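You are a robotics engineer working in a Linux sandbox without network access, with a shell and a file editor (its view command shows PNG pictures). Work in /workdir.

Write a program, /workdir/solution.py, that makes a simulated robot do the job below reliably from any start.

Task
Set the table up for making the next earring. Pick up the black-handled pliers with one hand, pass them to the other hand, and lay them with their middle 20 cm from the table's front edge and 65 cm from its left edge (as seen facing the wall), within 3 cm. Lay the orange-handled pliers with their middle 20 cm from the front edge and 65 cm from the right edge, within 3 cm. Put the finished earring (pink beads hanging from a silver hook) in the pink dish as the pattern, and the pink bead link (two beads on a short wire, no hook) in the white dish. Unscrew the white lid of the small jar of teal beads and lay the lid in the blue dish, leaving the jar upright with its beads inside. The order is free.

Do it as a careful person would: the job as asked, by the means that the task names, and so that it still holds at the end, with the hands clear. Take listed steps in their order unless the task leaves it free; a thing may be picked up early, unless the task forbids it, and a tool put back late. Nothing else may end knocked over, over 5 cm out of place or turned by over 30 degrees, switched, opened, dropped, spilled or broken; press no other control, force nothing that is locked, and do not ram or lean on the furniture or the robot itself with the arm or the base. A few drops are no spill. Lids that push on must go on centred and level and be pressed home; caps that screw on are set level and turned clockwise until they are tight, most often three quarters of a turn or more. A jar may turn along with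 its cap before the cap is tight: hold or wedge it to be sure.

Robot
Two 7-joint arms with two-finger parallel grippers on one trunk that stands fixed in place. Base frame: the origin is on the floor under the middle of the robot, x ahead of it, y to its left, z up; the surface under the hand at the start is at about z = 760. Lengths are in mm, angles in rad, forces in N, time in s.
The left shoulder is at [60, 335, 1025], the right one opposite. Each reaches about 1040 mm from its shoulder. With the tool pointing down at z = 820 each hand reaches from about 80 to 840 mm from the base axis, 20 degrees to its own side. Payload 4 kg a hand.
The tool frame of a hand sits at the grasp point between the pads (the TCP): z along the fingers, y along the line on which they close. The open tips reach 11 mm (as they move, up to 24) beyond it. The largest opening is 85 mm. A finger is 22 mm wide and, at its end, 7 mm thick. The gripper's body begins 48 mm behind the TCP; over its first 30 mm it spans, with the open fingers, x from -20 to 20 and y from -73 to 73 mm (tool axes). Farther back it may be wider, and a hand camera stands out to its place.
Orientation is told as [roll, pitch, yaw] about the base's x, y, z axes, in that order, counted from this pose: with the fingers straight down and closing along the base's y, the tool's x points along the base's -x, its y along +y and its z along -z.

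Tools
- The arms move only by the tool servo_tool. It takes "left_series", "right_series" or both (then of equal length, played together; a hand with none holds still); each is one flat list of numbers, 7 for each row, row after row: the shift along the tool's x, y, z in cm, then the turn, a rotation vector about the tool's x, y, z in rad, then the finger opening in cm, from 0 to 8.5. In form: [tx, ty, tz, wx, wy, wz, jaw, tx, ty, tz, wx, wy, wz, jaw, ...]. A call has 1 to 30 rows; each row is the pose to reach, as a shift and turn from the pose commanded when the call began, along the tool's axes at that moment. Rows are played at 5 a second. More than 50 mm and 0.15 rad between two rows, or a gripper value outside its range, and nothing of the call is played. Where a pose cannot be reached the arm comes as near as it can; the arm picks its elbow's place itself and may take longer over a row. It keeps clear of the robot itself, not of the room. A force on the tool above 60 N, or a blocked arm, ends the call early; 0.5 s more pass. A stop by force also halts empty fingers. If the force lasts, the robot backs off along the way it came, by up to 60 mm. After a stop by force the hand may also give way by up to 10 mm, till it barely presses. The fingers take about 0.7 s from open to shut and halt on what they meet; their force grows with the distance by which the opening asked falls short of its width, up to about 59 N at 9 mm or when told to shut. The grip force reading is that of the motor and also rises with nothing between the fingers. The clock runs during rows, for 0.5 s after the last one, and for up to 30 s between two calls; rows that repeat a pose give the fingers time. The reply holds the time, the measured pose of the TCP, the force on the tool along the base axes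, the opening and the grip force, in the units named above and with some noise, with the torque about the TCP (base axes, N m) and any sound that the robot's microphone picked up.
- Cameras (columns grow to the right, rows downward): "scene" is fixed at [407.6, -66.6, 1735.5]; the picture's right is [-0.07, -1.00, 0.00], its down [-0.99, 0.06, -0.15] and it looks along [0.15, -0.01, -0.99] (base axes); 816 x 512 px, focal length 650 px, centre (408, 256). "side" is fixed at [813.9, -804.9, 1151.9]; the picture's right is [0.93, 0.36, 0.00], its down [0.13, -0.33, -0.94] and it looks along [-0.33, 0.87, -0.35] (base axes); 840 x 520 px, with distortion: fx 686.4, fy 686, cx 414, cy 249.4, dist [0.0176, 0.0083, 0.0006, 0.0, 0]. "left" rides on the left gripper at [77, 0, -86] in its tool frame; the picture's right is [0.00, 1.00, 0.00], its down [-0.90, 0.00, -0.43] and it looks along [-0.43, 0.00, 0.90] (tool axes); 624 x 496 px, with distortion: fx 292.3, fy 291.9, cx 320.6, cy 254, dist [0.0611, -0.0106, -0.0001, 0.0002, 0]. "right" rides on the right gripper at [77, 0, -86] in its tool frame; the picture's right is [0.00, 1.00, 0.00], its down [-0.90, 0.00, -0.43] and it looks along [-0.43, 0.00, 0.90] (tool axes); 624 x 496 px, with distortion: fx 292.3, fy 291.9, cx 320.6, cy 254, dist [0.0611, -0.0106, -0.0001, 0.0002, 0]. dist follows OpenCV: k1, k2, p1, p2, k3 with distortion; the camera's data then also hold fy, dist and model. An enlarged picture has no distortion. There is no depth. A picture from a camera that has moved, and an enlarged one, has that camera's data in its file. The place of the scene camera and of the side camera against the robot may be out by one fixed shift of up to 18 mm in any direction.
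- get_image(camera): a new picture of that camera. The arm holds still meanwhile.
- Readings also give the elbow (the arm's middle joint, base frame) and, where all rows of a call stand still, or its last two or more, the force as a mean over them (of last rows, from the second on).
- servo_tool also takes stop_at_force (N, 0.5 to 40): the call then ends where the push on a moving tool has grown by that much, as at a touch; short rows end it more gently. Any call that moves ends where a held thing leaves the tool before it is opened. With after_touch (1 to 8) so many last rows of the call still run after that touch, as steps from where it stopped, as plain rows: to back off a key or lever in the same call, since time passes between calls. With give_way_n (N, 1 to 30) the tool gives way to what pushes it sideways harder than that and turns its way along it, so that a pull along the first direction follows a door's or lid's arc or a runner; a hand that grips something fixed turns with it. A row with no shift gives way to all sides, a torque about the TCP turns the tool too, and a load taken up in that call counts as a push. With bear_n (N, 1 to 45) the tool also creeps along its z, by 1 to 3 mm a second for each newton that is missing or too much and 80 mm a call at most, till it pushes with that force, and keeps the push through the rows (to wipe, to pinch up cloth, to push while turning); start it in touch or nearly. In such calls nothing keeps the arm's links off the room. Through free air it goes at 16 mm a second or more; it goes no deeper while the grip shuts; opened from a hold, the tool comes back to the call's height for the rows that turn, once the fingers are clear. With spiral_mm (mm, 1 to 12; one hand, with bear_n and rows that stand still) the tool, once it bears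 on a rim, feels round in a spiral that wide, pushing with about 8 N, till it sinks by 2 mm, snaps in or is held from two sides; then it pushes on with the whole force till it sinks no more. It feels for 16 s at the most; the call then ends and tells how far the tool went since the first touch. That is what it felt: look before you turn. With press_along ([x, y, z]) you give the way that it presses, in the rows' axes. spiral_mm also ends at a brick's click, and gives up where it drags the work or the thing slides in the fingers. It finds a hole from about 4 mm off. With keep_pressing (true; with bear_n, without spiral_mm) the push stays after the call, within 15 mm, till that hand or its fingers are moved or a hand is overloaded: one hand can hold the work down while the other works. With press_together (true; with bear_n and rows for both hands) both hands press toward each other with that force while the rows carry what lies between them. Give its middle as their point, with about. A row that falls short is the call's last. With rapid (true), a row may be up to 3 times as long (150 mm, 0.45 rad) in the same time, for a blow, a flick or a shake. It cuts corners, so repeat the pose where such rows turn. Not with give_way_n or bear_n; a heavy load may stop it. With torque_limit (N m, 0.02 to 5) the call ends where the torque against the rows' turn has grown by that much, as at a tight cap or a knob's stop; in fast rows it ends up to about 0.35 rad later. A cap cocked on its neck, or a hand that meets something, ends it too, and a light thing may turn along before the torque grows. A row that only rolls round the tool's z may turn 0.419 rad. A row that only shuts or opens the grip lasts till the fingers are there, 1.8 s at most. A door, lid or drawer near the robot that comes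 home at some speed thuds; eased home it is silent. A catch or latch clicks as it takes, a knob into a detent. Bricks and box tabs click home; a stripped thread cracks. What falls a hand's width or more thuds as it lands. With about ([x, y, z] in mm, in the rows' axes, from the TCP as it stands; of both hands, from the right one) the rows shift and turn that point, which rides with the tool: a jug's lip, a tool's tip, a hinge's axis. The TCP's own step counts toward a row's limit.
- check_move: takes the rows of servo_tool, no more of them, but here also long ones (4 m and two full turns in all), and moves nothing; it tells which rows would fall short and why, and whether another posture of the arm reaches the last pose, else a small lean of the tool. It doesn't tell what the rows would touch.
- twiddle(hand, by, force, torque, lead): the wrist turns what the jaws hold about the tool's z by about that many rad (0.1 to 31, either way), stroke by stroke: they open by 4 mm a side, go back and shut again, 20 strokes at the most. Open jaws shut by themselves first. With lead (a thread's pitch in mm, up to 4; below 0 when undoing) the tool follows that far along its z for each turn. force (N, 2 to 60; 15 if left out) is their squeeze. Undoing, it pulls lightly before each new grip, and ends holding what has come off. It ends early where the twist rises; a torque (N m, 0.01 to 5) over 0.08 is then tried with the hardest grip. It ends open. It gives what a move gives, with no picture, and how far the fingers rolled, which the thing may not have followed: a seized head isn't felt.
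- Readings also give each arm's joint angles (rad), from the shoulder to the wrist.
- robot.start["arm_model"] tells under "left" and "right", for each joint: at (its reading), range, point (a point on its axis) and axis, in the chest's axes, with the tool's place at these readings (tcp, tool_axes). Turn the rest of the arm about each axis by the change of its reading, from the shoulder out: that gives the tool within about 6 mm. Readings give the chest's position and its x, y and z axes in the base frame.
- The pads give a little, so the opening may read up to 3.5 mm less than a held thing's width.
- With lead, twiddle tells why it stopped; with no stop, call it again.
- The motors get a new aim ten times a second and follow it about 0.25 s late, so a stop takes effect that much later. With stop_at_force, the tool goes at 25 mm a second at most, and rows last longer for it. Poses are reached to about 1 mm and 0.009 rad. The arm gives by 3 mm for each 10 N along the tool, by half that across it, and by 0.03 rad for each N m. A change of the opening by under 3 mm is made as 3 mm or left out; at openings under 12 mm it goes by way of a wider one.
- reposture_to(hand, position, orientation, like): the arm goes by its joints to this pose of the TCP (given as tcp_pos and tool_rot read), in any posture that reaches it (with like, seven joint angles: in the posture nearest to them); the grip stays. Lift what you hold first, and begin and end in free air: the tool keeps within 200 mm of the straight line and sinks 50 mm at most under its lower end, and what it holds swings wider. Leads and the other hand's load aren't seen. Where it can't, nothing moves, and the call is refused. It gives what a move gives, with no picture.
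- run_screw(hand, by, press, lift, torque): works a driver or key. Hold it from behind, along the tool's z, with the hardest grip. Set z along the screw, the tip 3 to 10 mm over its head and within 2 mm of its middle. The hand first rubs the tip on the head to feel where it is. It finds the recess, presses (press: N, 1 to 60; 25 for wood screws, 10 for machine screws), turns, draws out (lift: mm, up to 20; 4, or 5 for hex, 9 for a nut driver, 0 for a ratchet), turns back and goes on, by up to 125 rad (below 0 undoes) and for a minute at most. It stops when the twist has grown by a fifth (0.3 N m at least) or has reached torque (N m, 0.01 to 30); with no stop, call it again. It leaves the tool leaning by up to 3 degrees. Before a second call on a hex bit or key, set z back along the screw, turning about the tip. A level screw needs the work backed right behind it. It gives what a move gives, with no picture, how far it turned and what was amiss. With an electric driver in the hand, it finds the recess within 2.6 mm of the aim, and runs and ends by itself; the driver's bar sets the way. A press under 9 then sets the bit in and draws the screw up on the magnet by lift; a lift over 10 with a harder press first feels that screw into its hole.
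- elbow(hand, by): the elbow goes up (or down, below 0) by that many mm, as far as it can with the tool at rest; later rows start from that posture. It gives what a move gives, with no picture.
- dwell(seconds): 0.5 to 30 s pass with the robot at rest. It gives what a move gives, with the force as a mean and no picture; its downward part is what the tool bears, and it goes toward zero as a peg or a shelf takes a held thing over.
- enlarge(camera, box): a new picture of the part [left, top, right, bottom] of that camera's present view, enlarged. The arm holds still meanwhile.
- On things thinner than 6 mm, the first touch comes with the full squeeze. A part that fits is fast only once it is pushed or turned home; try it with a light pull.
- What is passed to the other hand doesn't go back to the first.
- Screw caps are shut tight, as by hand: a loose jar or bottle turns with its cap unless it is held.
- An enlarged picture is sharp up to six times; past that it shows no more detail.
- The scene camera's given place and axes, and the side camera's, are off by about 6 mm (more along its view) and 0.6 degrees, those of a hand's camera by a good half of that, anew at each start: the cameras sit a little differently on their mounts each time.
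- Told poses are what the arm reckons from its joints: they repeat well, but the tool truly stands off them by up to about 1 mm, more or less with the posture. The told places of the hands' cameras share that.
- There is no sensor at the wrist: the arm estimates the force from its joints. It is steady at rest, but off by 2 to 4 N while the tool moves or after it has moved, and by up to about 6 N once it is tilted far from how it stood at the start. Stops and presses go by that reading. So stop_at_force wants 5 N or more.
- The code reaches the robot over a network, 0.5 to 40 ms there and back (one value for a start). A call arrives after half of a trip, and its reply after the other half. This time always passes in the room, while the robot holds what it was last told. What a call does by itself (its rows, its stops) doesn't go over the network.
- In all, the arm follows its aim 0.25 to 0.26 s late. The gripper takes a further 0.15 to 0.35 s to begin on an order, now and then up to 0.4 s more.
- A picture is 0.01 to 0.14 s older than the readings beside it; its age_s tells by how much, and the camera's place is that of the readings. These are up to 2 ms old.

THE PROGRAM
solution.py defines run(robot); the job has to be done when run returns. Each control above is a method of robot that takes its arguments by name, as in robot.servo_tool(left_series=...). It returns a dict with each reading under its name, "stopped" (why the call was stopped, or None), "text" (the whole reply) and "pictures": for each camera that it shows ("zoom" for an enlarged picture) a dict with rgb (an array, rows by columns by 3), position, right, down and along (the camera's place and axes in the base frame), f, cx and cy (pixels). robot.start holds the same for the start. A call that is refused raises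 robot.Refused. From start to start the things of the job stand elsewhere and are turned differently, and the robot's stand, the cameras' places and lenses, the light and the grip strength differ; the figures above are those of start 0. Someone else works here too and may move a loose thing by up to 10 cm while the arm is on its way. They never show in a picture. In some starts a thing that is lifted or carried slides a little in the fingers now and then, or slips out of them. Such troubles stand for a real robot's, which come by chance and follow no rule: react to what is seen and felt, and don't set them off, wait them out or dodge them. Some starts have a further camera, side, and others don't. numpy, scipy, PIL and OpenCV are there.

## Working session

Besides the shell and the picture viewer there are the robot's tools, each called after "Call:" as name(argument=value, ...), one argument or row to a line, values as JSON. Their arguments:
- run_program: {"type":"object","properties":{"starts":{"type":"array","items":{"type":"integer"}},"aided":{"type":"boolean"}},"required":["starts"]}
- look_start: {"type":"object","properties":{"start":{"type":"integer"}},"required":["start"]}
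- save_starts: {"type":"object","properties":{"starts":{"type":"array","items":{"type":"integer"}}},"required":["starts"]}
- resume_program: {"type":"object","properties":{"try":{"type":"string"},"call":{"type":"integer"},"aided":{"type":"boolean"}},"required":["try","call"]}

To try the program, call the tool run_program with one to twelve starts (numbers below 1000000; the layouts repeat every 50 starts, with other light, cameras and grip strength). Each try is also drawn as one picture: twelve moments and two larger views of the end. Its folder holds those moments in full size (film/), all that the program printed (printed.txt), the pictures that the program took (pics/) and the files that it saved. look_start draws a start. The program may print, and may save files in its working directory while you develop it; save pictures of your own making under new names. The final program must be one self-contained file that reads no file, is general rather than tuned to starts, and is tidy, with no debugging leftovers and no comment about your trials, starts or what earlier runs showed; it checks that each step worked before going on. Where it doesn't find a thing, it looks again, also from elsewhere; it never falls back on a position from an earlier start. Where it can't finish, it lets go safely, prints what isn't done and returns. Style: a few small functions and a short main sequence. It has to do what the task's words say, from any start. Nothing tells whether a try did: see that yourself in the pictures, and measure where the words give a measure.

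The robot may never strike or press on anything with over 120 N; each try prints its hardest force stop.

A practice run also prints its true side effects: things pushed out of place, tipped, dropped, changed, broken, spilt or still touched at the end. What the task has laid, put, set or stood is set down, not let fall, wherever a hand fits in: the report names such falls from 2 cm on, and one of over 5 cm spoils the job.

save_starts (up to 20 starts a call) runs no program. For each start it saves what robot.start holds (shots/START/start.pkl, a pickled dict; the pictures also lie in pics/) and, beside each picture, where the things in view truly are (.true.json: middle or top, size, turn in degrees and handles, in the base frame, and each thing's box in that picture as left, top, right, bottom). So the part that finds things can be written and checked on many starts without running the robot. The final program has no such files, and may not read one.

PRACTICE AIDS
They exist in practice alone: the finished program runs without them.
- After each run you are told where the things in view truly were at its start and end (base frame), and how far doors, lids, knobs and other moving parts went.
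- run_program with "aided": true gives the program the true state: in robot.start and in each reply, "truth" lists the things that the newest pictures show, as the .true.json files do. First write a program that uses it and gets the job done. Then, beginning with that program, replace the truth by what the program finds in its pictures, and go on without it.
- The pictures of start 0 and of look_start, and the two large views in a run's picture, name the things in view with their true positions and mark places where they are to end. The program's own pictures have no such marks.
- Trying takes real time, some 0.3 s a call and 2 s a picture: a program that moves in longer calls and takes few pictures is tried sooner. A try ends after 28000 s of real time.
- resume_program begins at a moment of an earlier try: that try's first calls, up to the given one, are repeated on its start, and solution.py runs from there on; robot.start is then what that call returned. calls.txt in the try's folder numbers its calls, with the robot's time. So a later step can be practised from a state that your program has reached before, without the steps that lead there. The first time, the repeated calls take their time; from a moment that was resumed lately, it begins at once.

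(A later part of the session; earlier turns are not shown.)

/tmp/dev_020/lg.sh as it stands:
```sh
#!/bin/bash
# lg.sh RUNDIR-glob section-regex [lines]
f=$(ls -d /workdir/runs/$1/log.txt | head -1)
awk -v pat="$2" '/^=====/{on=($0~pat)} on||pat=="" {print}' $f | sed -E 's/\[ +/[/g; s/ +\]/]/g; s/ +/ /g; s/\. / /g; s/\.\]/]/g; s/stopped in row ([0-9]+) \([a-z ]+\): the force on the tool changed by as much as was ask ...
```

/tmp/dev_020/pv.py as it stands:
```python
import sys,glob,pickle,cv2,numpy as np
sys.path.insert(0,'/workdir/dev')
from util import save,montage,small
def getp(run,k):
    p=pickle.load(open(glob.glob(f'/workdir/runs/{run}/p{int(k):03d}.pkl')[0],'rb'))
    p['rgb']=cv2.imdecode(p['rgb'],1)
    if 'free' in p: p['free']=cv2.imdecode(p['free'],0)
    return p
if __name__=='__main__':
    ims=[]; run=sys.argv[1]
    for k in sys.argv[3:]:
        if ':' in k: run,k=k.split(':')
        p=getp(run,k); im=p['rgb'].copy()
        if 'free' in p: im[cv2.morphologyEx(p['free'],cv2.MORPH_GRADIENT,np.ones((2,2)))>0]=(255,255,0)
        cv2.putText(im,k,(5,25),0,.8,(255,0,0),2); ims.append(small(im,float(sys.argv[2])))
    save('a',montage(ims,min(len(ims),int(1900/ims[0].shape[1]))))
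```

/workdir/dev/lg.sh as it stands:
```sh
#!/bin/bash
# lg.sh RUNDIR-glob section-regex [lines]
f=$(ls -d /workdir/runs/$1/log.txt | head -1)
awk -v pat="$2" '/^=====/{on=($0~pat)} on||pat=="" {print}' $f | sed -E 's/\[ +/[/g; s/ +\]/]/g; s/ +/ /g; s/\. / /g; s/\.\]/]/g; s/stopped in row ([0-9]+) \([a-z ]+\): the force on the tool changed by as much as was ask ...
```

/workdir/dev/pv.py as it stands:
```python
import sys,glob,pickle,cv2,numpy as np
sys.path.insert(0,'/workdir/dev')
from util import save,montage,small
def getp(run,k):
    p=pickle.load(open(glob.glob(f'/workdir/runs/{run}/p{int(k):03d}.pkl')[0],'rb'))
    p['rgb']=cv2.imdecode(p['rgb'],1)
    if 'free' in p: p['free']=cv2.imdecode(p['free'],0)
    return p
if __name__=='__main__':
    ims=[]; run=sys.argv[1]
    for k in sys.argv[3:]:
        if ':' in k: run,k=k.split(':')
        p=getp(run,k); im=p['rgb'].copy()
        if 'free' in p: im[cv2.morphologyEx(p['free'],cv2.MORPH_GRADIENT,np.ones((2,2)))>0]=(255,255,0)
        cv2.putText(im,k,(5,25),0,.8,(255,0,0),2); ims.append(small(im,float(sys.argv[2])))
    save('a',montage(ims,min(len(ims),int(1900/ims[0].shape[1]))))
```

Call:
run_program(
  starts=[2204,2218,2234,2239,2212,2231],
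)

```text
start 2204: the program ran to its end; ended at 170 s after 157 calls; force stops 0; side effects: none; picture: runs/036_start2204/film.png
truly, at the start (base frame, mm): flat-nose pliers middle [739.0, 36.0, 765.0], turned -90.0 degrees; work table top [650.0, 100.0, 760.0], turned -90.0 degrees; round-nose pliers middle [642.0, 21.0, 766.0], turned -90.0 degrees; sorting dish middle [710.0, -160.0, 772.0], turned -90.0 degrees; bead link middle [694.0, 196.0, 763.0], turned 114.0 degrees; sorting dish middle [600.0, -150.0, 772.0], turned -90.0 degrees; teal bead jar middle [480.0, -140.0, 789.0], turned -90.0 degrees; sorting dish middle [393.0, 169.0, 772.0], turned -48.0 degrees; jar lid middle [480.0, -140.0, 815.0], turned -90.0 degrees; bead drop middle [510.0, 119.0, 763.0], turned to -101.7 degrees (shut -125.0, open 125.0); round-nose pliers handle middle [616.0, 17.0, 766.0], turned to -0.0 degrees (shut 0.0, open 15.0); brass bangle middle [620.0, -320.0, 762.0], turned -90.0 degrees; steel bangle middle [650.0, -235.0, 762.0], turned -90.0 degrees; sponge middle [580.0, -430.0, 776.0]
truly, at the end (base frame, mm): flat-nose pliers middle [739.0, 36.0, 765.0], turned -90.0 degrees; work table top [650.0, 100.0, 760.0], turned -90.0 degrees; round-nose pliers middle [642.0, 21.0, 766.0], turned -90.0 degrees; bead earring middle [711.0, -167.0, 766.0], turned -70.0 degrees; sorting dish middle [710.0, -160.0, 772.0], turned -90.0 degrees; bead link middle [600.0, -149.0, 767.0], turned -144.0 degrees; sorting dish middle [600.0, -150.0, 772.0], turned -90.0 degrees; teal bead jar middle [480.0, -140.0, 789.0], turned -90.0 degrees; sorting dish middle [393.0, 169.0, 772.0], turned -48.0 degrees; kitchen scale tare button middle [524.0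, 665.0, 779.0], slid to -0.0 (shut 0.0, open 2.0); water jug middle [630.0, -575.0, 832.0], turned -70.0 degrees; sponge middle [580.0, -430.0, 776.0]; kitchen scale middle [610.0, 720.0, 769.0], turned -90.0 degrees; brass bangle middle [620.0, -320.0, 762.0], turned -90.0 degrees; jar lid middle [480.0, -140.0, 815.0], turned -90.0 degrees; steel bangle middle [650.0, -235.0, 762.0], turned -90.0 degrees
truly, parts that move: bead drop turns from -125 (shut) to 125 (open) degrees: -101.7 at the start, -125 to -3.4 on the way, -10.1 at the end; round-nose pliers handle turns from 0 (shut) to 15 (open) degrees: -0 at the start, -0 to -0 on the way, -0 at the end; kitchen scale tare button slides from 0 (shut) to 2 (open) mm: -0 at the start, -0 to -0 on the way, -0 at the end; cleaner start key slides from 0 (shut) to 2 (open) mm: -0 at the start, -0 to -0 on the way, -0 at the end; flat-nose pliers handle turns from 0 (shut) to 24 (open) degrees: -0 at the start, -0 to -0 on the way, -0 at the end; phone side button slides from 0 (shut) to 1 (open) mm: -0 at the start, -0 to -0 on the way, -0 at the end; hook eye turns from 0 (shut) to 70 (open) degrees: -0 at the start, -0 to -0 on the way, -0 at the end
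earring True
link True

start 2218: the program ran to its end; ended at 188 s after 180 calls; force stops 0; side effects: none; picture: runs/036_start2218/film.png
truly, at the start (base frame, mm): flat-nose pliers middle [839.0, 36.0, 765.0], turned -90.0 degrees; work table top [750.0, 100.0, 760.0], turned -90.0 degrees; round-nose pliers middle [717.0, -7.0, 766.0], turned -90.0 degrees; bead earring middle [667.0, 25.0, 761.0], turned -135.0 degrees; sorting dish middle [810.0, -160.0, 772.0], turned -90.0 degrees; bead link middle [794.0, 196.0, 763.0], turned 114.0 degrees; sorting dish middle [618.0, -236.0, 772.0], turned -146.0 degrees; teal bead jar middle [580.0, -140.0, 789.0], turned -90.0 degrees; sorting dish middle [401.0, 25.0, 772.0], turned 80.0 degrees; jar lid middle [580.0, -140.0, 815.0], turned -90.0 degrees; brass bangle middle [720.0, -320.0, 762.0], turned -90.0 degrees; sponge middle [680.0, -430.0, 776.0]; steel bangle middle [750.0, -235.0, 762.0], turned -90.0 degrees; round-nose pliers handle middle [691.0, -11.0, 766.0], turned to -0.0 degrees (shut 0.0, open 15.0); ear hook middle [693.0, 255.0, 761.0], turned -35.0 degrees; ear hook middle [705.0, 176.0, 761.0], turned -29.0 degrees
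truly, at the end (base frame, mm): flat-nose pliers middle [839.0, 36.0, 765.0], turned -90.0 degrees; work table top [750.0, 100.0, 760.0], turned -90.0 degrees; round-nose pliers middle [717.0, -7.0, 766.0], turned -90.0 degrees; bead earring middle [812.0, -165.0, 765.0], turned -100.0 degrees; sorting dish middle [810.0, -160.0, 772.0], turned -90.0 degrees; bead link middle [618.0, -235.0, 767.0], turned 104.0 degrees; sorting dish middle [618.0, -236.0, 772.0], turned -146.0 degrees; teal bead jar middle [580.0, -140.0, 789.0], turned -90.0 degrees; sorting dish middle [401.0, 25.0, 772.0], turned 80.0 degrees; sponge middle [680.0, -430.0, 776.0]; water jug middle [730.0, -575.0, 832.0], turned -70.0 degrees; kitchen scale middle [710.0, 720.0, 769.0], turned -90.0 degrees; jar lid middle [580.0, -140.0, 815.0], turned -90.0 degrees; brass bangle middle [720.0, -320.0, 762.0], turned -90.0 degrees; head pin middle [668.0, 314.0, 761.0], turned 160.0 degrees
truly, parts that move: round-nose pliers handle turns from 0 (shut) to 15 (open) degrees: -0 at the start, -0 to -0 on the way, -0 at the end; kitchen scale tare button slides from 0 (shut) to 2 (open) mm: -0 at the start, -0 to -0 on the way, -0 at the end; cleaner start key slides from 0 (shut) to 2 (open) mm: -0 at the start, -0 to -0 on the way, -0 at the end; bead drop turns from -125 (shut) to 125 (open) degrees: -101.7 at the start, -125 to 10.9 on the way, 7.6 at the end; hook eye turns from 0 (shut) to 70 (open) degrees: -0 at the start, -0 to -0 on the way, -0 at the end; hook eye turns from 0 (shut) to 70 (open) degrees: -0 at the start, -0 to -0 on the way, -0 at the end; hook eye turns from 0 (shut) to 70 (open) degrees: -0 at the start, -0 to -0 on the way, -0 at the end; pin end turns from 0 (shut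) to 85 (open) degrees: 0 at the start, 0 to 0 on the way, 0 at the end
trouble: the fingers closed on nothing
earring True
link True

start 2234: the program ran to its end; ended at 235 s after 201 calls; force stops 0; side effects: charm tipped; charm tipped; charm tipped; charm tipped; charm was pushed out of place; charm was pushed out of place; picture: runs/036_start2234/film.png
truly, at the start (base frame, mm): flat-nose pliers middle [739.0, -14.0, 765.0], turned -90.0 degrees; work table top [650.0, 50.0, 760.0], turned -90.0 degrees; round-nose pliers middle [576.0, -45.0, 766.0], turned -90.0 degrees; sorting dish middle [525.0, -315.0, 772.0], turned -105.0 degrees; bead link middle [694.0, 146.0, 763.0], turned 114.0 degrees; sorting dish middle [399.0, -313.0, 772.0], turned 125.0 degrees; teal bead jar middle [480.0, -190.0, 789.0], turned -90.0 degrees; sorting dish middle [566.0, -174.0, 772.0], turned -174.0 degrees; kitchen scale tare button middle [524.0, 615.0, 779.0], slid to -0.0 (shut 0.0, open 2.0); jar lid middle [480.0, -190.0, 815.0], turned -90.0 degrees; kitchen scale middle [610.0, 670.0, 769.0], turned -90.0 degrees; sponge middle [580.0, -480.0, 776.0]; brass bangle middle [620.0, -370.0, 762.0], turned -90.0 degrees; steel bangle middle [650.0, -285.0, 762.0], turned -90.0 degrees; teardrop pendant mould middle [750.0, 580.0, 764.0], turned -90.0 degrees; head pin middle [568.0, 264.0, 761.0], turned 160.0 degrees
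truly, at the end (base frame, mm): flat-nose pliers middle [739.0, -14.0, 765.0], turned -90.0 degrees; work table top [650.0, 50.0, 760.0], turned -90.0 degrees; round-nose pliers middle [576.0, -45.0, 766.0], turned -90.0 degrees; bead earring middle [517.0, -299.0, 788.0], turned -41.0 degrees; sorting dish middle [500.0, -319.0, 778.0], turned -116.0 degrees; bead link middle [404.0, -313.0, 767.0], turned -163.0 degrees; sorting dish middle [399.0, -313.0, 772.0], turned 125.0 degrees; teal bead jar middle [480.0, -190.0, 789.0], turned -90.0 degrees; sorting dish middle [615.0, -218.0, 772.0], turned -174.0 degrees; phone side button middle [510.0, -322.0, 794.0], slid to -0.0 (shut 0.0, open 1.0); sponge middle [580.0, -480.0, 776.0]; bead drop middle [530.0, -292.0, 791.0], turned to 15.6 degrees (shut -125.0, open 125.0); water jug middle [630.0, -625.0, 832.0], turned -70.0 degrees; phone middle [541.0, -291.0, 781.0], turned 168.0 degrees; brass bangle middle [620.0, -370.0, 762.0], turned -90.0 degrees; heart charm middle [556.0, -266.0, 779.0], turned 46.0 degrees
truly, parts that move: kitchen scale tare button slides from 0 (shut) to 2 (open) mm: -0 at the start, -0 to -0 on the way, -0 at the end; cleaner time key slides from 0 (shut) to 2 (open) mm: -0 at the start, -0 to -0 on the way, -0 at the end; cleaner start key slides from 0 (shut) to 2 (open) mm: -0 at the start, -0 to -0 on the way, -0 at the end; pin end turns from 0 (shut) to 85 (open) degrees: -0 at the start, -0 to -0 on the way, -0 at the end; pin end turns from 0 (shut) to 85 (open) degrees: 0 at the start, 0 to 0 on the way, 0 at the end; round-nose pliers handle turns from 0 (shut) to 15 (open) degrees: -0 at the start, -0 to -0 on the way, -0 at the end; bead drop turns from -125 (shut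) to 125 (open) degrees: -101.7 at the start, -125.4 to 22.6 on the way, 15.6 at the end; phone side button slides from 0 (shut) to 1 (open) mm: -0 at the start, -0 to -0 on the way, -0 at the end
trouble: something is in the way
trouble: stopped in row 3 (left hand): the held thing left the tool; 
earring True
link True

start 2239: the program ran to its end; ended at 300 s after 347 calls; force stops 0; side effects: none; picture: runs/036_start2239/film.png
truly, at the start (base frame, mm): flat-nose pliers middle [789.0, 36.0, 765.0], turned -90.0 degrees; work table top [700.0, 100.0, 760.0], turned -90.0 degrees; round-nose pliers middle [712.0, -9.0, 766.0], turned -90.0 degrees; bead earring middle [575.0, 206.0, 761.0], turned -131.0 degrees; sorting dish middle [579.0, -273.0, 772.0], turned -78.0 degrees; bead link middle [744.0, 196.0, 763.0], turned 114.0 degrees; sorting dish middle [650.0, -150.0, 772.0], turned -90.0 degrees; teal bead jar middle [530.0, -140.0, 789.0], turned -90.0 degrees; sorting dish middle [411.0, 56.0, 772.0], turned -159.0 degrees; jar lid middle [530.0, -140.0, 815.0], turned -90.0 degrees; bead drop middle [577.0, 220.0, 763.0], turned to -101.7 degrees (shut -125.0, open 125.0); round-nose pliers handle middle [686.0, -13.0, 766.0], turned to -0.0 degrees (shut 0.0, open 15.0); steel bangle middle [700.0, -235.0, 762.0], turned -90.0 degrees; brass bangle middle [670.0, -320.0, 762.0], turned -90.0 degrees; sponge middle [630.0, -430.0, 776.0]
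truly, at the end (base frame, mm): flat-nose pliers middle [789.0, 36.0, 765.0], turned -90.0 degrees; work table top [700.0, 100.0, 760.0], turned -90.0 degrees; round-nose pliers middle [712.0, -9.0, 766.0], turned -90.0 degrees; sorting dish middle [579.0, -273.0, 772.0], turned -78.0 degrees; bead link middle [732.0, 59.0, 763.0], turned -91.0 degrees; sorting dish middle [650.0, -150.0, 772.0], turned -90.0 degrees; teal bead jar middle [530.0, -140.0, 789.0], turned -90.0 degrees; sorting dish middle [411.0, 56.0, 772.0], turned -159.0 degrees; kitchen scale tare button middle [574.0, 665.0, 779.0], slid to -0.0 (shut 0.0, open 2.0); sponge middle [630.0, -430.0, 776.0]; water jug middle [680.0, -575.0, 832.0], turned -70.0 degrees; kitchen scale middle [660.0, 720.0, 769.0], turned -90.0 degrees; brass bangle middle [670.0, -320.0, 762.0], turned -90.0 degrees; jar lid middle [530.0, -140.0, 815.0], turned -90.0 degrees; head pin middle [618.0, 314.0, 761.0], turned 160.0 degrees; head pin middle [622.0, 314.0, 761.0], turned 164.0 degrees
truly, parts that move: bead drop turns from -125 (shut) to 125 (open) degrees: -101.7 at the start, -125 to -96.5 on the way, -96.5 at the end; round-nose pliers handle turns from 0 (shut) to 15 (open) degrees: -0 at the start, -0 to -0 on the way, -0 at the end; kitchen scale tare button slides from 0 (shut) to 2 (open) mm: -0 at the start, -0 to -0 on the way, -0 at the end; cleaner start key slides from 0 (shut) to 2 (open) mm: -0 at the start, -0 to -0 on the way, -0 at the end; flat-nose pliers handle turns from 0 (shut) to 24 (open) degrees: -0 at the start, -0 to -0 on the way, -0 at the end; phone side button slides from 0 (shut) to 1 (open) mm: -0 at the start, -0 to -0 on the way, -0 at the end; hook eye turns from 0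 (shut) to 70 (open) degrees: -0 at the start, -0 to -0 on the way, -0 at the end; pin end turns from 0 (shut) to 85 (open) degrees: -0 at the start, -0 to -0 on the way, -0 at the end
trouble: the earring was not found
trouble: the earring was not found
trouble: the earring was not found
trouble: the earring was not found
trouble: the earring was not found
trouble: the earring was not found
trouble: the earring was not found
earring False
trouble: the link was not found
trouble: the link was not found
trouble: the link was not found
trouble: the link was not found
trouble: the link was not found
trouble: the link was not found
trouble: the link was not found
link False

start 2212: the program ran to its end; ended at 170 s after 163 calls; force stops 0; side effects: none; picture: runs/036_start2212/film.png
truly, at the start (base frame, mm): flat-nose pliers middle [789.0, -14.0, 765.0], turned -90.0 degrees; work table top [700.0, 50.0, 760.0], turned -90.0 degrees; round-nose pliers middle [644.0, -42.0, 766.0], turned -90.0 degrees; bead earring middle [580.0, 51.0, 761.0], turned 169.0 degrees; sorting dish middle [760.0, -210.0, 772.0], turned -90.0 degrees; bead link middle [744.0, 146.0, 763.0], turned 114.0 degrees; sorting dish middle [473.0, -290.0, 772.0], turned 64.0 degrees; teal bead jar middle [530.0, -190.0, 789.0], turned -90.0 degrees; sorting dish middle [387.0, 133.0, 772.0], turned -70.0 degrees; jar lid middle [530.0, -190.0, 815.0], turned -90.0 degrees; bead drop middle [594.0, 55.0, 763.0], turned to -101.7 degrees (shut -125.0, open 125.0); ear hook middle [655.0, 126.0, 761.0], turned -29.0 degrees; ear hook middle [643.0, 205.0, 761.0], turned -35.0 degrees; ear hook middle [671.0, 100.0, 761.0], turned -5.0 degrees; ear hook middle [670.0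, 95.0, 761.0], turned -92.0 degrees; ear hook middle [671.0, 69.0, 761.0], turned 9.0 degrees
truly, at the end (base frame, mm): flat-nose pliers middle [789.0, -14.0, 765.0], turned -90.0 degrees; work table top [700.0, 50.0, 760.0], turned -90.0 degrees; round-nose pliers middle [644.0, -42.0, 766.0], turned -90.0 degrees; bead earring middle [760.0, -216.0, 765.0], turned -111.0 degrees; sorting dish middle [760.0, -210.0, 772.0], turned -90.0 degrees; bead link middle [473.0, -293.0, 767.0], turned -50.0 degrees; sorting dish middle [473.0, -290.0, 772.0], turned 64.0 degrees; teal bead jar middle [530.0, -190.0, 789.0], turned -90.0 degrees; sorting dish middle [387.0, 133.0, 772.0], turned -70.0 degrees; sponge middle [630.0, -480.0, 776.0]; water jug middle [680.0, -625.0, 832.0], turned -70.0 degrees; jar lid middle [530.0, -190.0, 815.0], turned -90.0 degrees; brass bangle middle [670.0, -370.0, 762.0], turned -90.0 degrees; steel bangle middle [700.0, -285.0, 762.0], turned -90.0 degrees
truly, parts that move: bead drop turns from -125 (shut) to 125 (open) degrees: -101.7 at the start, -125 to -4 on the way, -8.1 at the end; round-nose pliers handle turns from 0 (shut) to 15 (open) degrees: -0 at the start, -0 to -0 on the way, -0 at the end; kitchen scale tare button slides from 0 (shut) to 2 (open) mm: -0 at the start, -0 to -0 on the way, -0 at the end; cleaner start key slides from 0 (shut) to 2 (open) mm: -0 at the start, -0 to -0 on the way, -0 at the end; phone side button slides from 0 (shut) to 1 (open) mm: -0 at the start, -0 to -0 on the way, -0 at the end; pin end turns from 0 (shut) to 85 (open) degrees: 0 at the start, 0 to 0 on the way, 0 at the end
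earring True
link True

start 2231: the program ran to its end; ended at 316 s after 297 calls; force stops 0; side effects: none; picture: runs/036_start2231/film.png
truly, at the start (base frame, mm): flat-nose pliers middle [839.0, -14.0, 765.0], turned -90.0 degrees; work table top [750.0, 50.0, 760.0], turned -90.0 degrees; round-nose pliers middle [751.0, -39.0, 766.0], turned -90.0 degrees; sorting dish middle [810.0, -210.0, 772.0], turned -90.0 degrees; bead link middle [794.0, 146.0, 763.0], turned 114.0 degrees; sorting dish middle [545.0, -370.0, 772.0], turned 19.0 degrees; teal bead jar middle [580.0, -190.0, 789.0], turned -90.0 degrees; sorting dish middle [473.0, 87.0, 772.0], turned 43.0 degrees; jar lid middle [580.0, -190.0, 815.0], turned -90.0 degrees; sponge middle [680.0, -480.0, 776.0]; brass bangle middle [720.0, -370.0, 762.0], turned -90.0 degrees; ear hook middle [705.0, 126.0, 761.0], turned -29.0 degrees; ear hook middle [693.0, 205.0, 761.0], turned -35.0 degrees; ear hook middle [720.0, 69.0, 761.0], turned -166.0 degrees; steel bangle middle [750.0, -285.0, 762.0], turned -90.0 degrees; water jug middle [730.0, -625.0, 832.0], turned -70.0 degrees
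truly, at the end (base frame, mm): flat-nose pliers middle [841.0, -15.0, 765.0], turned -81.0 degrees; work table top [750.0, 50.0, 760.0], turned -90.0 degrees; round-nose pliers middle [751.0, -39.0, 766.0], turned -90.0 degrees; bead earring middle [807.0, -220.0, 765.0], turned -150.0 degrees; sorting dish middle [810.0, -210.0, 772.0], turned -90.0 degrees; bead link middle [826.0, -29.0, 763.0], turned 158.0 degrees; sorting dish middle [545.0, -370.0, 772.0], turned 19.0 degrees; teal bead jar middle [580.0, -190.0, 789.0], turned -90.0 degrees; sorting dish middle [473.0, 87.0, 772.0], turned 43.0 degrees; sponge middle [680.0, -480.0, 776.0]; jar lid middle [580.0, -190.0, 815.0], turned -90.0 degrees; water jug middle [730.0, -625.0, 832.0], turned -70.0 degrees; brass bangle middle [720.0, -370.0, 762.0], turned -90.0 degrees
truly, parts that move: cleaner time key slides from 0 (shut) to 2 (open) mm: -0 at the start, -0 to -0 on the way, -0 at the end; kitchen scale tare button slides from 0 (shut) to 2 (open) mm: -0 at the start, -0 to -0 on the way, -0 at the end; cleaner start key slides from 0 (shut) to 2 (open) mm: -0 at the start, -0 to -0 on the way, -0 at the end; bead drop turns from -125 (shut) to 125 (open) degrees: -101.7 at the start, -125 to -100.5 on the way, -124.3 at the end; flat-nose pliers handle turns from 0 (shut) to 24 (open) degrees: -0 at the start, -0 to -0 on the way, -0 at the end; round-nose pliers handle turns from 0 (shut) to 15 (open) degrees: -0 at the start, -0 to -0 on the way, -0 at the end; bottom middle findings cabinet drawer slides from 0 (shut) to 117 (open) mm: 0 at the start, 0 to 0 on the way, 0 at the end; hook eye turns from 0 (shut) to 70 (open) degrees: -0 at the start, -0 to -0 on the way, -0 at the end
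earring True
trouble: the fingers closed on nothing
trouble: the fingers closed on nothing
trouble: the fingers closed on nothing
trouble: the fingers closed on nothing
trouble: the fingers closed on nothing
trouble: the fingers closed on nothing
trouble: the fingers closed on nothing
link False
```

```bash
cd /workdir/dev; W=150 ./lg.sh 036_start2234 "earring" | sed -n '/DROPPED/,$p' | grep -vE "^glance" | cut -c1-140| head -60; echo; W=150 ./lg.sh 036_start2239 "" | grep -A9 DROPPED | cut -c1-100;  W=150 ./lg.sh 036_start2231 "link" | sed -n '/DROPPED/,$p' | grep -E "^(plan|spot|pose|DROP)|TOUCH" | cut -c1-100 | head -24
```

```text
DROPPED earring [789.36 -101.05]
 62.9 right [760.2 -107 870.4] [0.3 0.4 0.4] [11 43 -0] F [0.7 -1.5 0.3] T [0.21 0.1 0.04] jaw 20.0 0.0 [1.17 0.12 -1.28] 
 66.5 right [429.4 -470.3 1039.1] [-0.6 -0.3 -0.9] [-69 25 0] F [1 0.5 -0.5] T [-0.02 0.16 -0.08] jaw 85.3 0.0 [0.46 1.01 -1.34] 
 69.6 right [684.6 -132.9 869.6] [2 -0.4 -0.4] [18 20 0] F [-0.3 -0.9 -0.6] T [0.11 0.11 -0.03] jaw 85.3 0.0 [0.39 0.68 -0.27] 
pic 22
pic 23
spot earring [([794.8, -132.0], 124, 1.0)]
plan 5.89 left [-2.9 -0 0] [3.14 0.65 5.7 14] [794.8 -132] 124
 74.1 right [427.6 -470 1039.7] [-2.4 0 -0.3] [-69 25 0] F [0.4 -0.2 0.6] T [0.15 0.13 -0.11] jaw 85.3 0.0 [0.45 1.01 -1.35] 
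 79.3 left [792 -126 870] [0.7 0.8 0] [-56 37 -0] F [1.5 -0.6 1.1] T [0.25 0.26 -0.15] jaw 85.3 0.1 [0.55 0.84 0.39] 
pic 24
pic 25
spot earring [([788.9, -130.7], -56, 1.0)]
plan 5.36 left [-3.7 0 0] [0 0.55 5.7 14] [788.9 -130.7] -56
 82.0 left [784.9 -125.2 871.6] [-0.1 -0.3 0.2] [-56 32 0] F [0.1 0.2 -1.4] T [0.04 -0.13 0.09] jaw 14.0 0.1 [0.55 1.03 0.41] 
 82.9 left [785.5 -124.4 825.9] [0.5 0.5 -0.6] [-56 32 0] F [1.1 -1.4 0.2] T [0.27 0.08 -0.04] jaw 14.0 0.0 [0.55 0.94 0.41] 
 85.9 left [785.7 -124.8 795.6] [0.7 0.1 14.8] [-56 32 0] F [1.9 -0.3 1.6] T [0.17 0.22 -0.07] jaw 14.0 0.0 [0.55 0.89 0.41] TOUCH 12 
 86.9 left [785.1 -125.8 795.5] [-0.6 -1 -0.4] [-56 32 0] F [2 -0.5 0.4] T [0.13 0.15 -0.01] jaw 14.3 0.0 [0.55 0.89 0.41] 
pic 26
pic 27
pose (27, 'earring', [785.1, -125.8, 795.5], [-0.002, 0.55, 2.159], 14.3, [788.8914728342121, -130.66996458048905], -0.979591873294158, 0.55
 89.0 left [786.9 -124.5 801.8] [1.8 1.3 6.3] [-56 32 0] F [-0.5 0.2 5.8] T [0.3 -0.05 0.12] jaw 5.7 56.3 [0.55 0.88 0.4] 
 90.4 left [785.5 -126 880.8] [-1.4 -1.5 -6] [-56 32 0] F [2.2 -2.2 -2] T [0.32 0.3 -0.01] jaw 5.7 56.5 [0.51 1.06 0.42] 
plan 0.34 left [-3.7 0 0] [0 0.55 5.7 14] [528 -312.5] -105
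 92.7 left [556.2 -203.8 871.2] [-0.9 0.2 -1.8] [-105 31 0] F [-0.2 -1.3 -2.2] T [0.17 0.01 0.03] jaw 5.7 56.6 [0.48 1.07 0.96] 
pic 28
spot pink dish [([526.1, -313.4], 0, 0.56)]
plan 0.23 left [-3.7 0 0] [0 0.55 5.7 14] [527.4 -308.6] -105
 94.9 left [529.4 -301.5 874.5] [0.2 0.3 0.1] [-105 31 0] F [0 -0.2 -2.3] T [0.01 0.08 -0.04] jaw 5.7 56.7 [0.48 1.17 0.93] 
 95.8 left [528.5 -302.5 830.2] [-0.7 -0.7 0.8] [-105 31 0] F [-0.5 0 -2.6] T [0.07 0 0.1] jaw 5.7 55.8 [0.55 1.09 0.93] 
 97.4 left [530.1 -301.9 819.5] [0.9 -0.1 26.3] [-105 31 0] F [1.3 -2.3 0.5] T [0.45 0.17 -0.07] jaw 5.7 55.7 [0.54 1.08 0.93] TOUCH 5 
TROUBLE something is in the way
plan 0.21 left [-3.7 0 0] [0 0.55 5.7 14.7] [523.5 15.7] -15
 100.5 left [530.3 -301.5 870.4] [0.2 0.4 0.4] [-105 31 0] F [-0.7 -1.5 -0.5] T [0.24 -0.16 0.02] jaw 0.0 0.0 [0.52 1.17 0.93] stopped in ro
TROUBLE stopped in row 3 (left hand): the held thing left the tool; the commanded pose is now the measured one
 106.4 left [438.1 497.4 1025.5] [-0.3 0 -0.4] [54 26 -0] F [0.4 -0.3 -1.6] T [0.11 -0.06 0.02] jaw 84.8 0.1 [0.41 0.81 -0.98] 
 107.6 left [430.1 569.7 1039.2] [0.1 -0.3 -0.8] [69 25 0] F [-0.9 -1.8 1.1] T [0.25 -0.13 -0.03] jaw 84.8 0.1 [0.38 0.9 -1.03] 
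 111.4 right [466.5 -352.3 870.5] [-0.2 -0.3 0.5] [39 20 0] F [0.8 -0.4 0.5] T [0.04 0.15 -0.08] jaw 85.3 0.1 [-0.12 0.4 0.99] 
pic 29
pic 30
spot earring [([537.1, -287.3], -137, 0.51)]

DROPPED earring [844.38 -85.3]
 53.4 left [838.3 -80.8 870.1] [-0.1 0 0.1] [-42 43 0] F [-1.1 0.2 0.7] T [0.02 0.16 0.08] jaw 19.9 
 58.3 left [432.5 572.5 1038.2] [2.5 2.5 -1.8] [69 25 -0] F [-0.6 -0.7 0.1] T [0.09 -0.15 -0.05] jaw
 61.7 right [735.3 -114.6 870.1] [0.2 -0.1 0.1] [18 31 0] F [-1 -0.3 -1.4] T [-0.13 -0.37 0.14] jaw 
pic 17
glance right [838 -81] []
pic 18
spot earring []
 65.5 right [428.2 -469.6 1039.2] [-1.8 0.4 -0.8] [-69 25 0] F [2.7 -0.9 -2.2] T [-0.23 0.28 -0.05] 
pic 19
--
DROPPED link [727.17 75.96]
 181.5 left [429.9 570.1 1041.6] [-0.1 0.1 1.6] [69 25 -0] F [-0.9 -1.3 -0.8] T [0.32 -0.29 0.09] ja
 185.1 left [640.5 115.1 867] [1.1 0.9 -3] [-21 20 0] F [-0.9 1 -0.7] T [-0.17 -0.11 -0.08] jaw 85.3
pic 89
glance left [715 85] []
pic 90
spot link []
 189.3 left [431.4 570.4 1041.8] [1.4 0.4 1.8] [69 25 1] F [-1 -0.9 -1.7] T [0.22 -0.36 0.03] jaw 85
pic 91
 195.0 left [665.2 84.5 871.3] [-0.7 -0.9 1.3] [-22 20 0] F [-1.1 1.1 0.2] T [-0.22 -0.03 0.02] jaw 
DROPPED link [777.39 24.54]
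spot link [([807.2, -36.7], 32, 0.74)]
spot link [([807.0, -36.8], -147, 0.63)]
plan 4.98 right [-0.9 -0 0] [3.14 0.35 5.7 14] [807 -36.8] -147
spot link [([806.5, -36.6], -147, 0.55)]
plan 4.79 right [-0.9 -0 0] [3.14 0.35 5.7 14] [806.5 -36.6] -147
 166.8 right [809.1 -35.2 794.9] [0.2 -0.2 14] [33 20 -0] F [0.4 0.9 1.5] T [-0.17 0.15 -0.07] jaw 1
pose (44, 'link', [809.2, -35.2, 795.0], [0.0, 0.352, -2.562], 14.0, [806.4856094424465, -36.6256416
spot link [([806.3, -36.7], 33, 0.65)]
plan 6.12 right [-2.5 0 0] [0 0.75 5.7 14] [806.3 -36.7] 33
spot link [([806.4, -36.7], 33, 0.62)]
plan 6.08 right [-2.5 0 0] [0 0.75 5.7 14] [806.4 -36.7] 33
 188.7 right [797.3 -42.4 792.9] [0.1 0.2 13.3] [33 43 -0] F [0.2 -0.9 -0.7] T [0.23 -0.02 0.03] jaw
pose (50, 'link', [797.3, -42.4, 792.9], [0.0, 0.75, -2.564], 14.0, [806.399941442609, -36.680922193
spot link [([806.4, -36.5], 34, 0.69)]
plan 6.80 right [-5.1 0 0] [0 0.35 5.7 14] [806.4 -36.5] 34
spot link [([806.7, -37.1], -147, 0.65)]
plan 6.79 right [-0.9 -0 0] [3.14 0.35 5.7 14] [806.7 -37.1] -147
 211.2 right [809.3 -35.4 793.4] [0.2 0.1 12.5] [33 20 0] F [0.3 0.1 -0.2] T [0 0.08 0] jaw 14.4 0.0
pose (56, 'link', [809.6, -35.6, 793.7], [0.0, 0.347, -2.565], 14.4, [806.6513649301487, -37.1254061
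spot link [([806.3, -36.3], 34, 0.69)]
plan 7.22 right [-2.5 0 0] [0 0.75 5.7 14] [806.3 -36.3] 34
spot link [([806.7, -37.2], 33, 0.68)]
plan 8.08 right [-2.5 0 0] [0 0.75 5.7 14] [806.7 -37.2] 33
```

```bash
cd /workdir/dev; python pv.py 036_start2234 0.75 25 27 28 036_start2239:17 18 89 90 036_start2231:42 44
```

```text
(no output)
```

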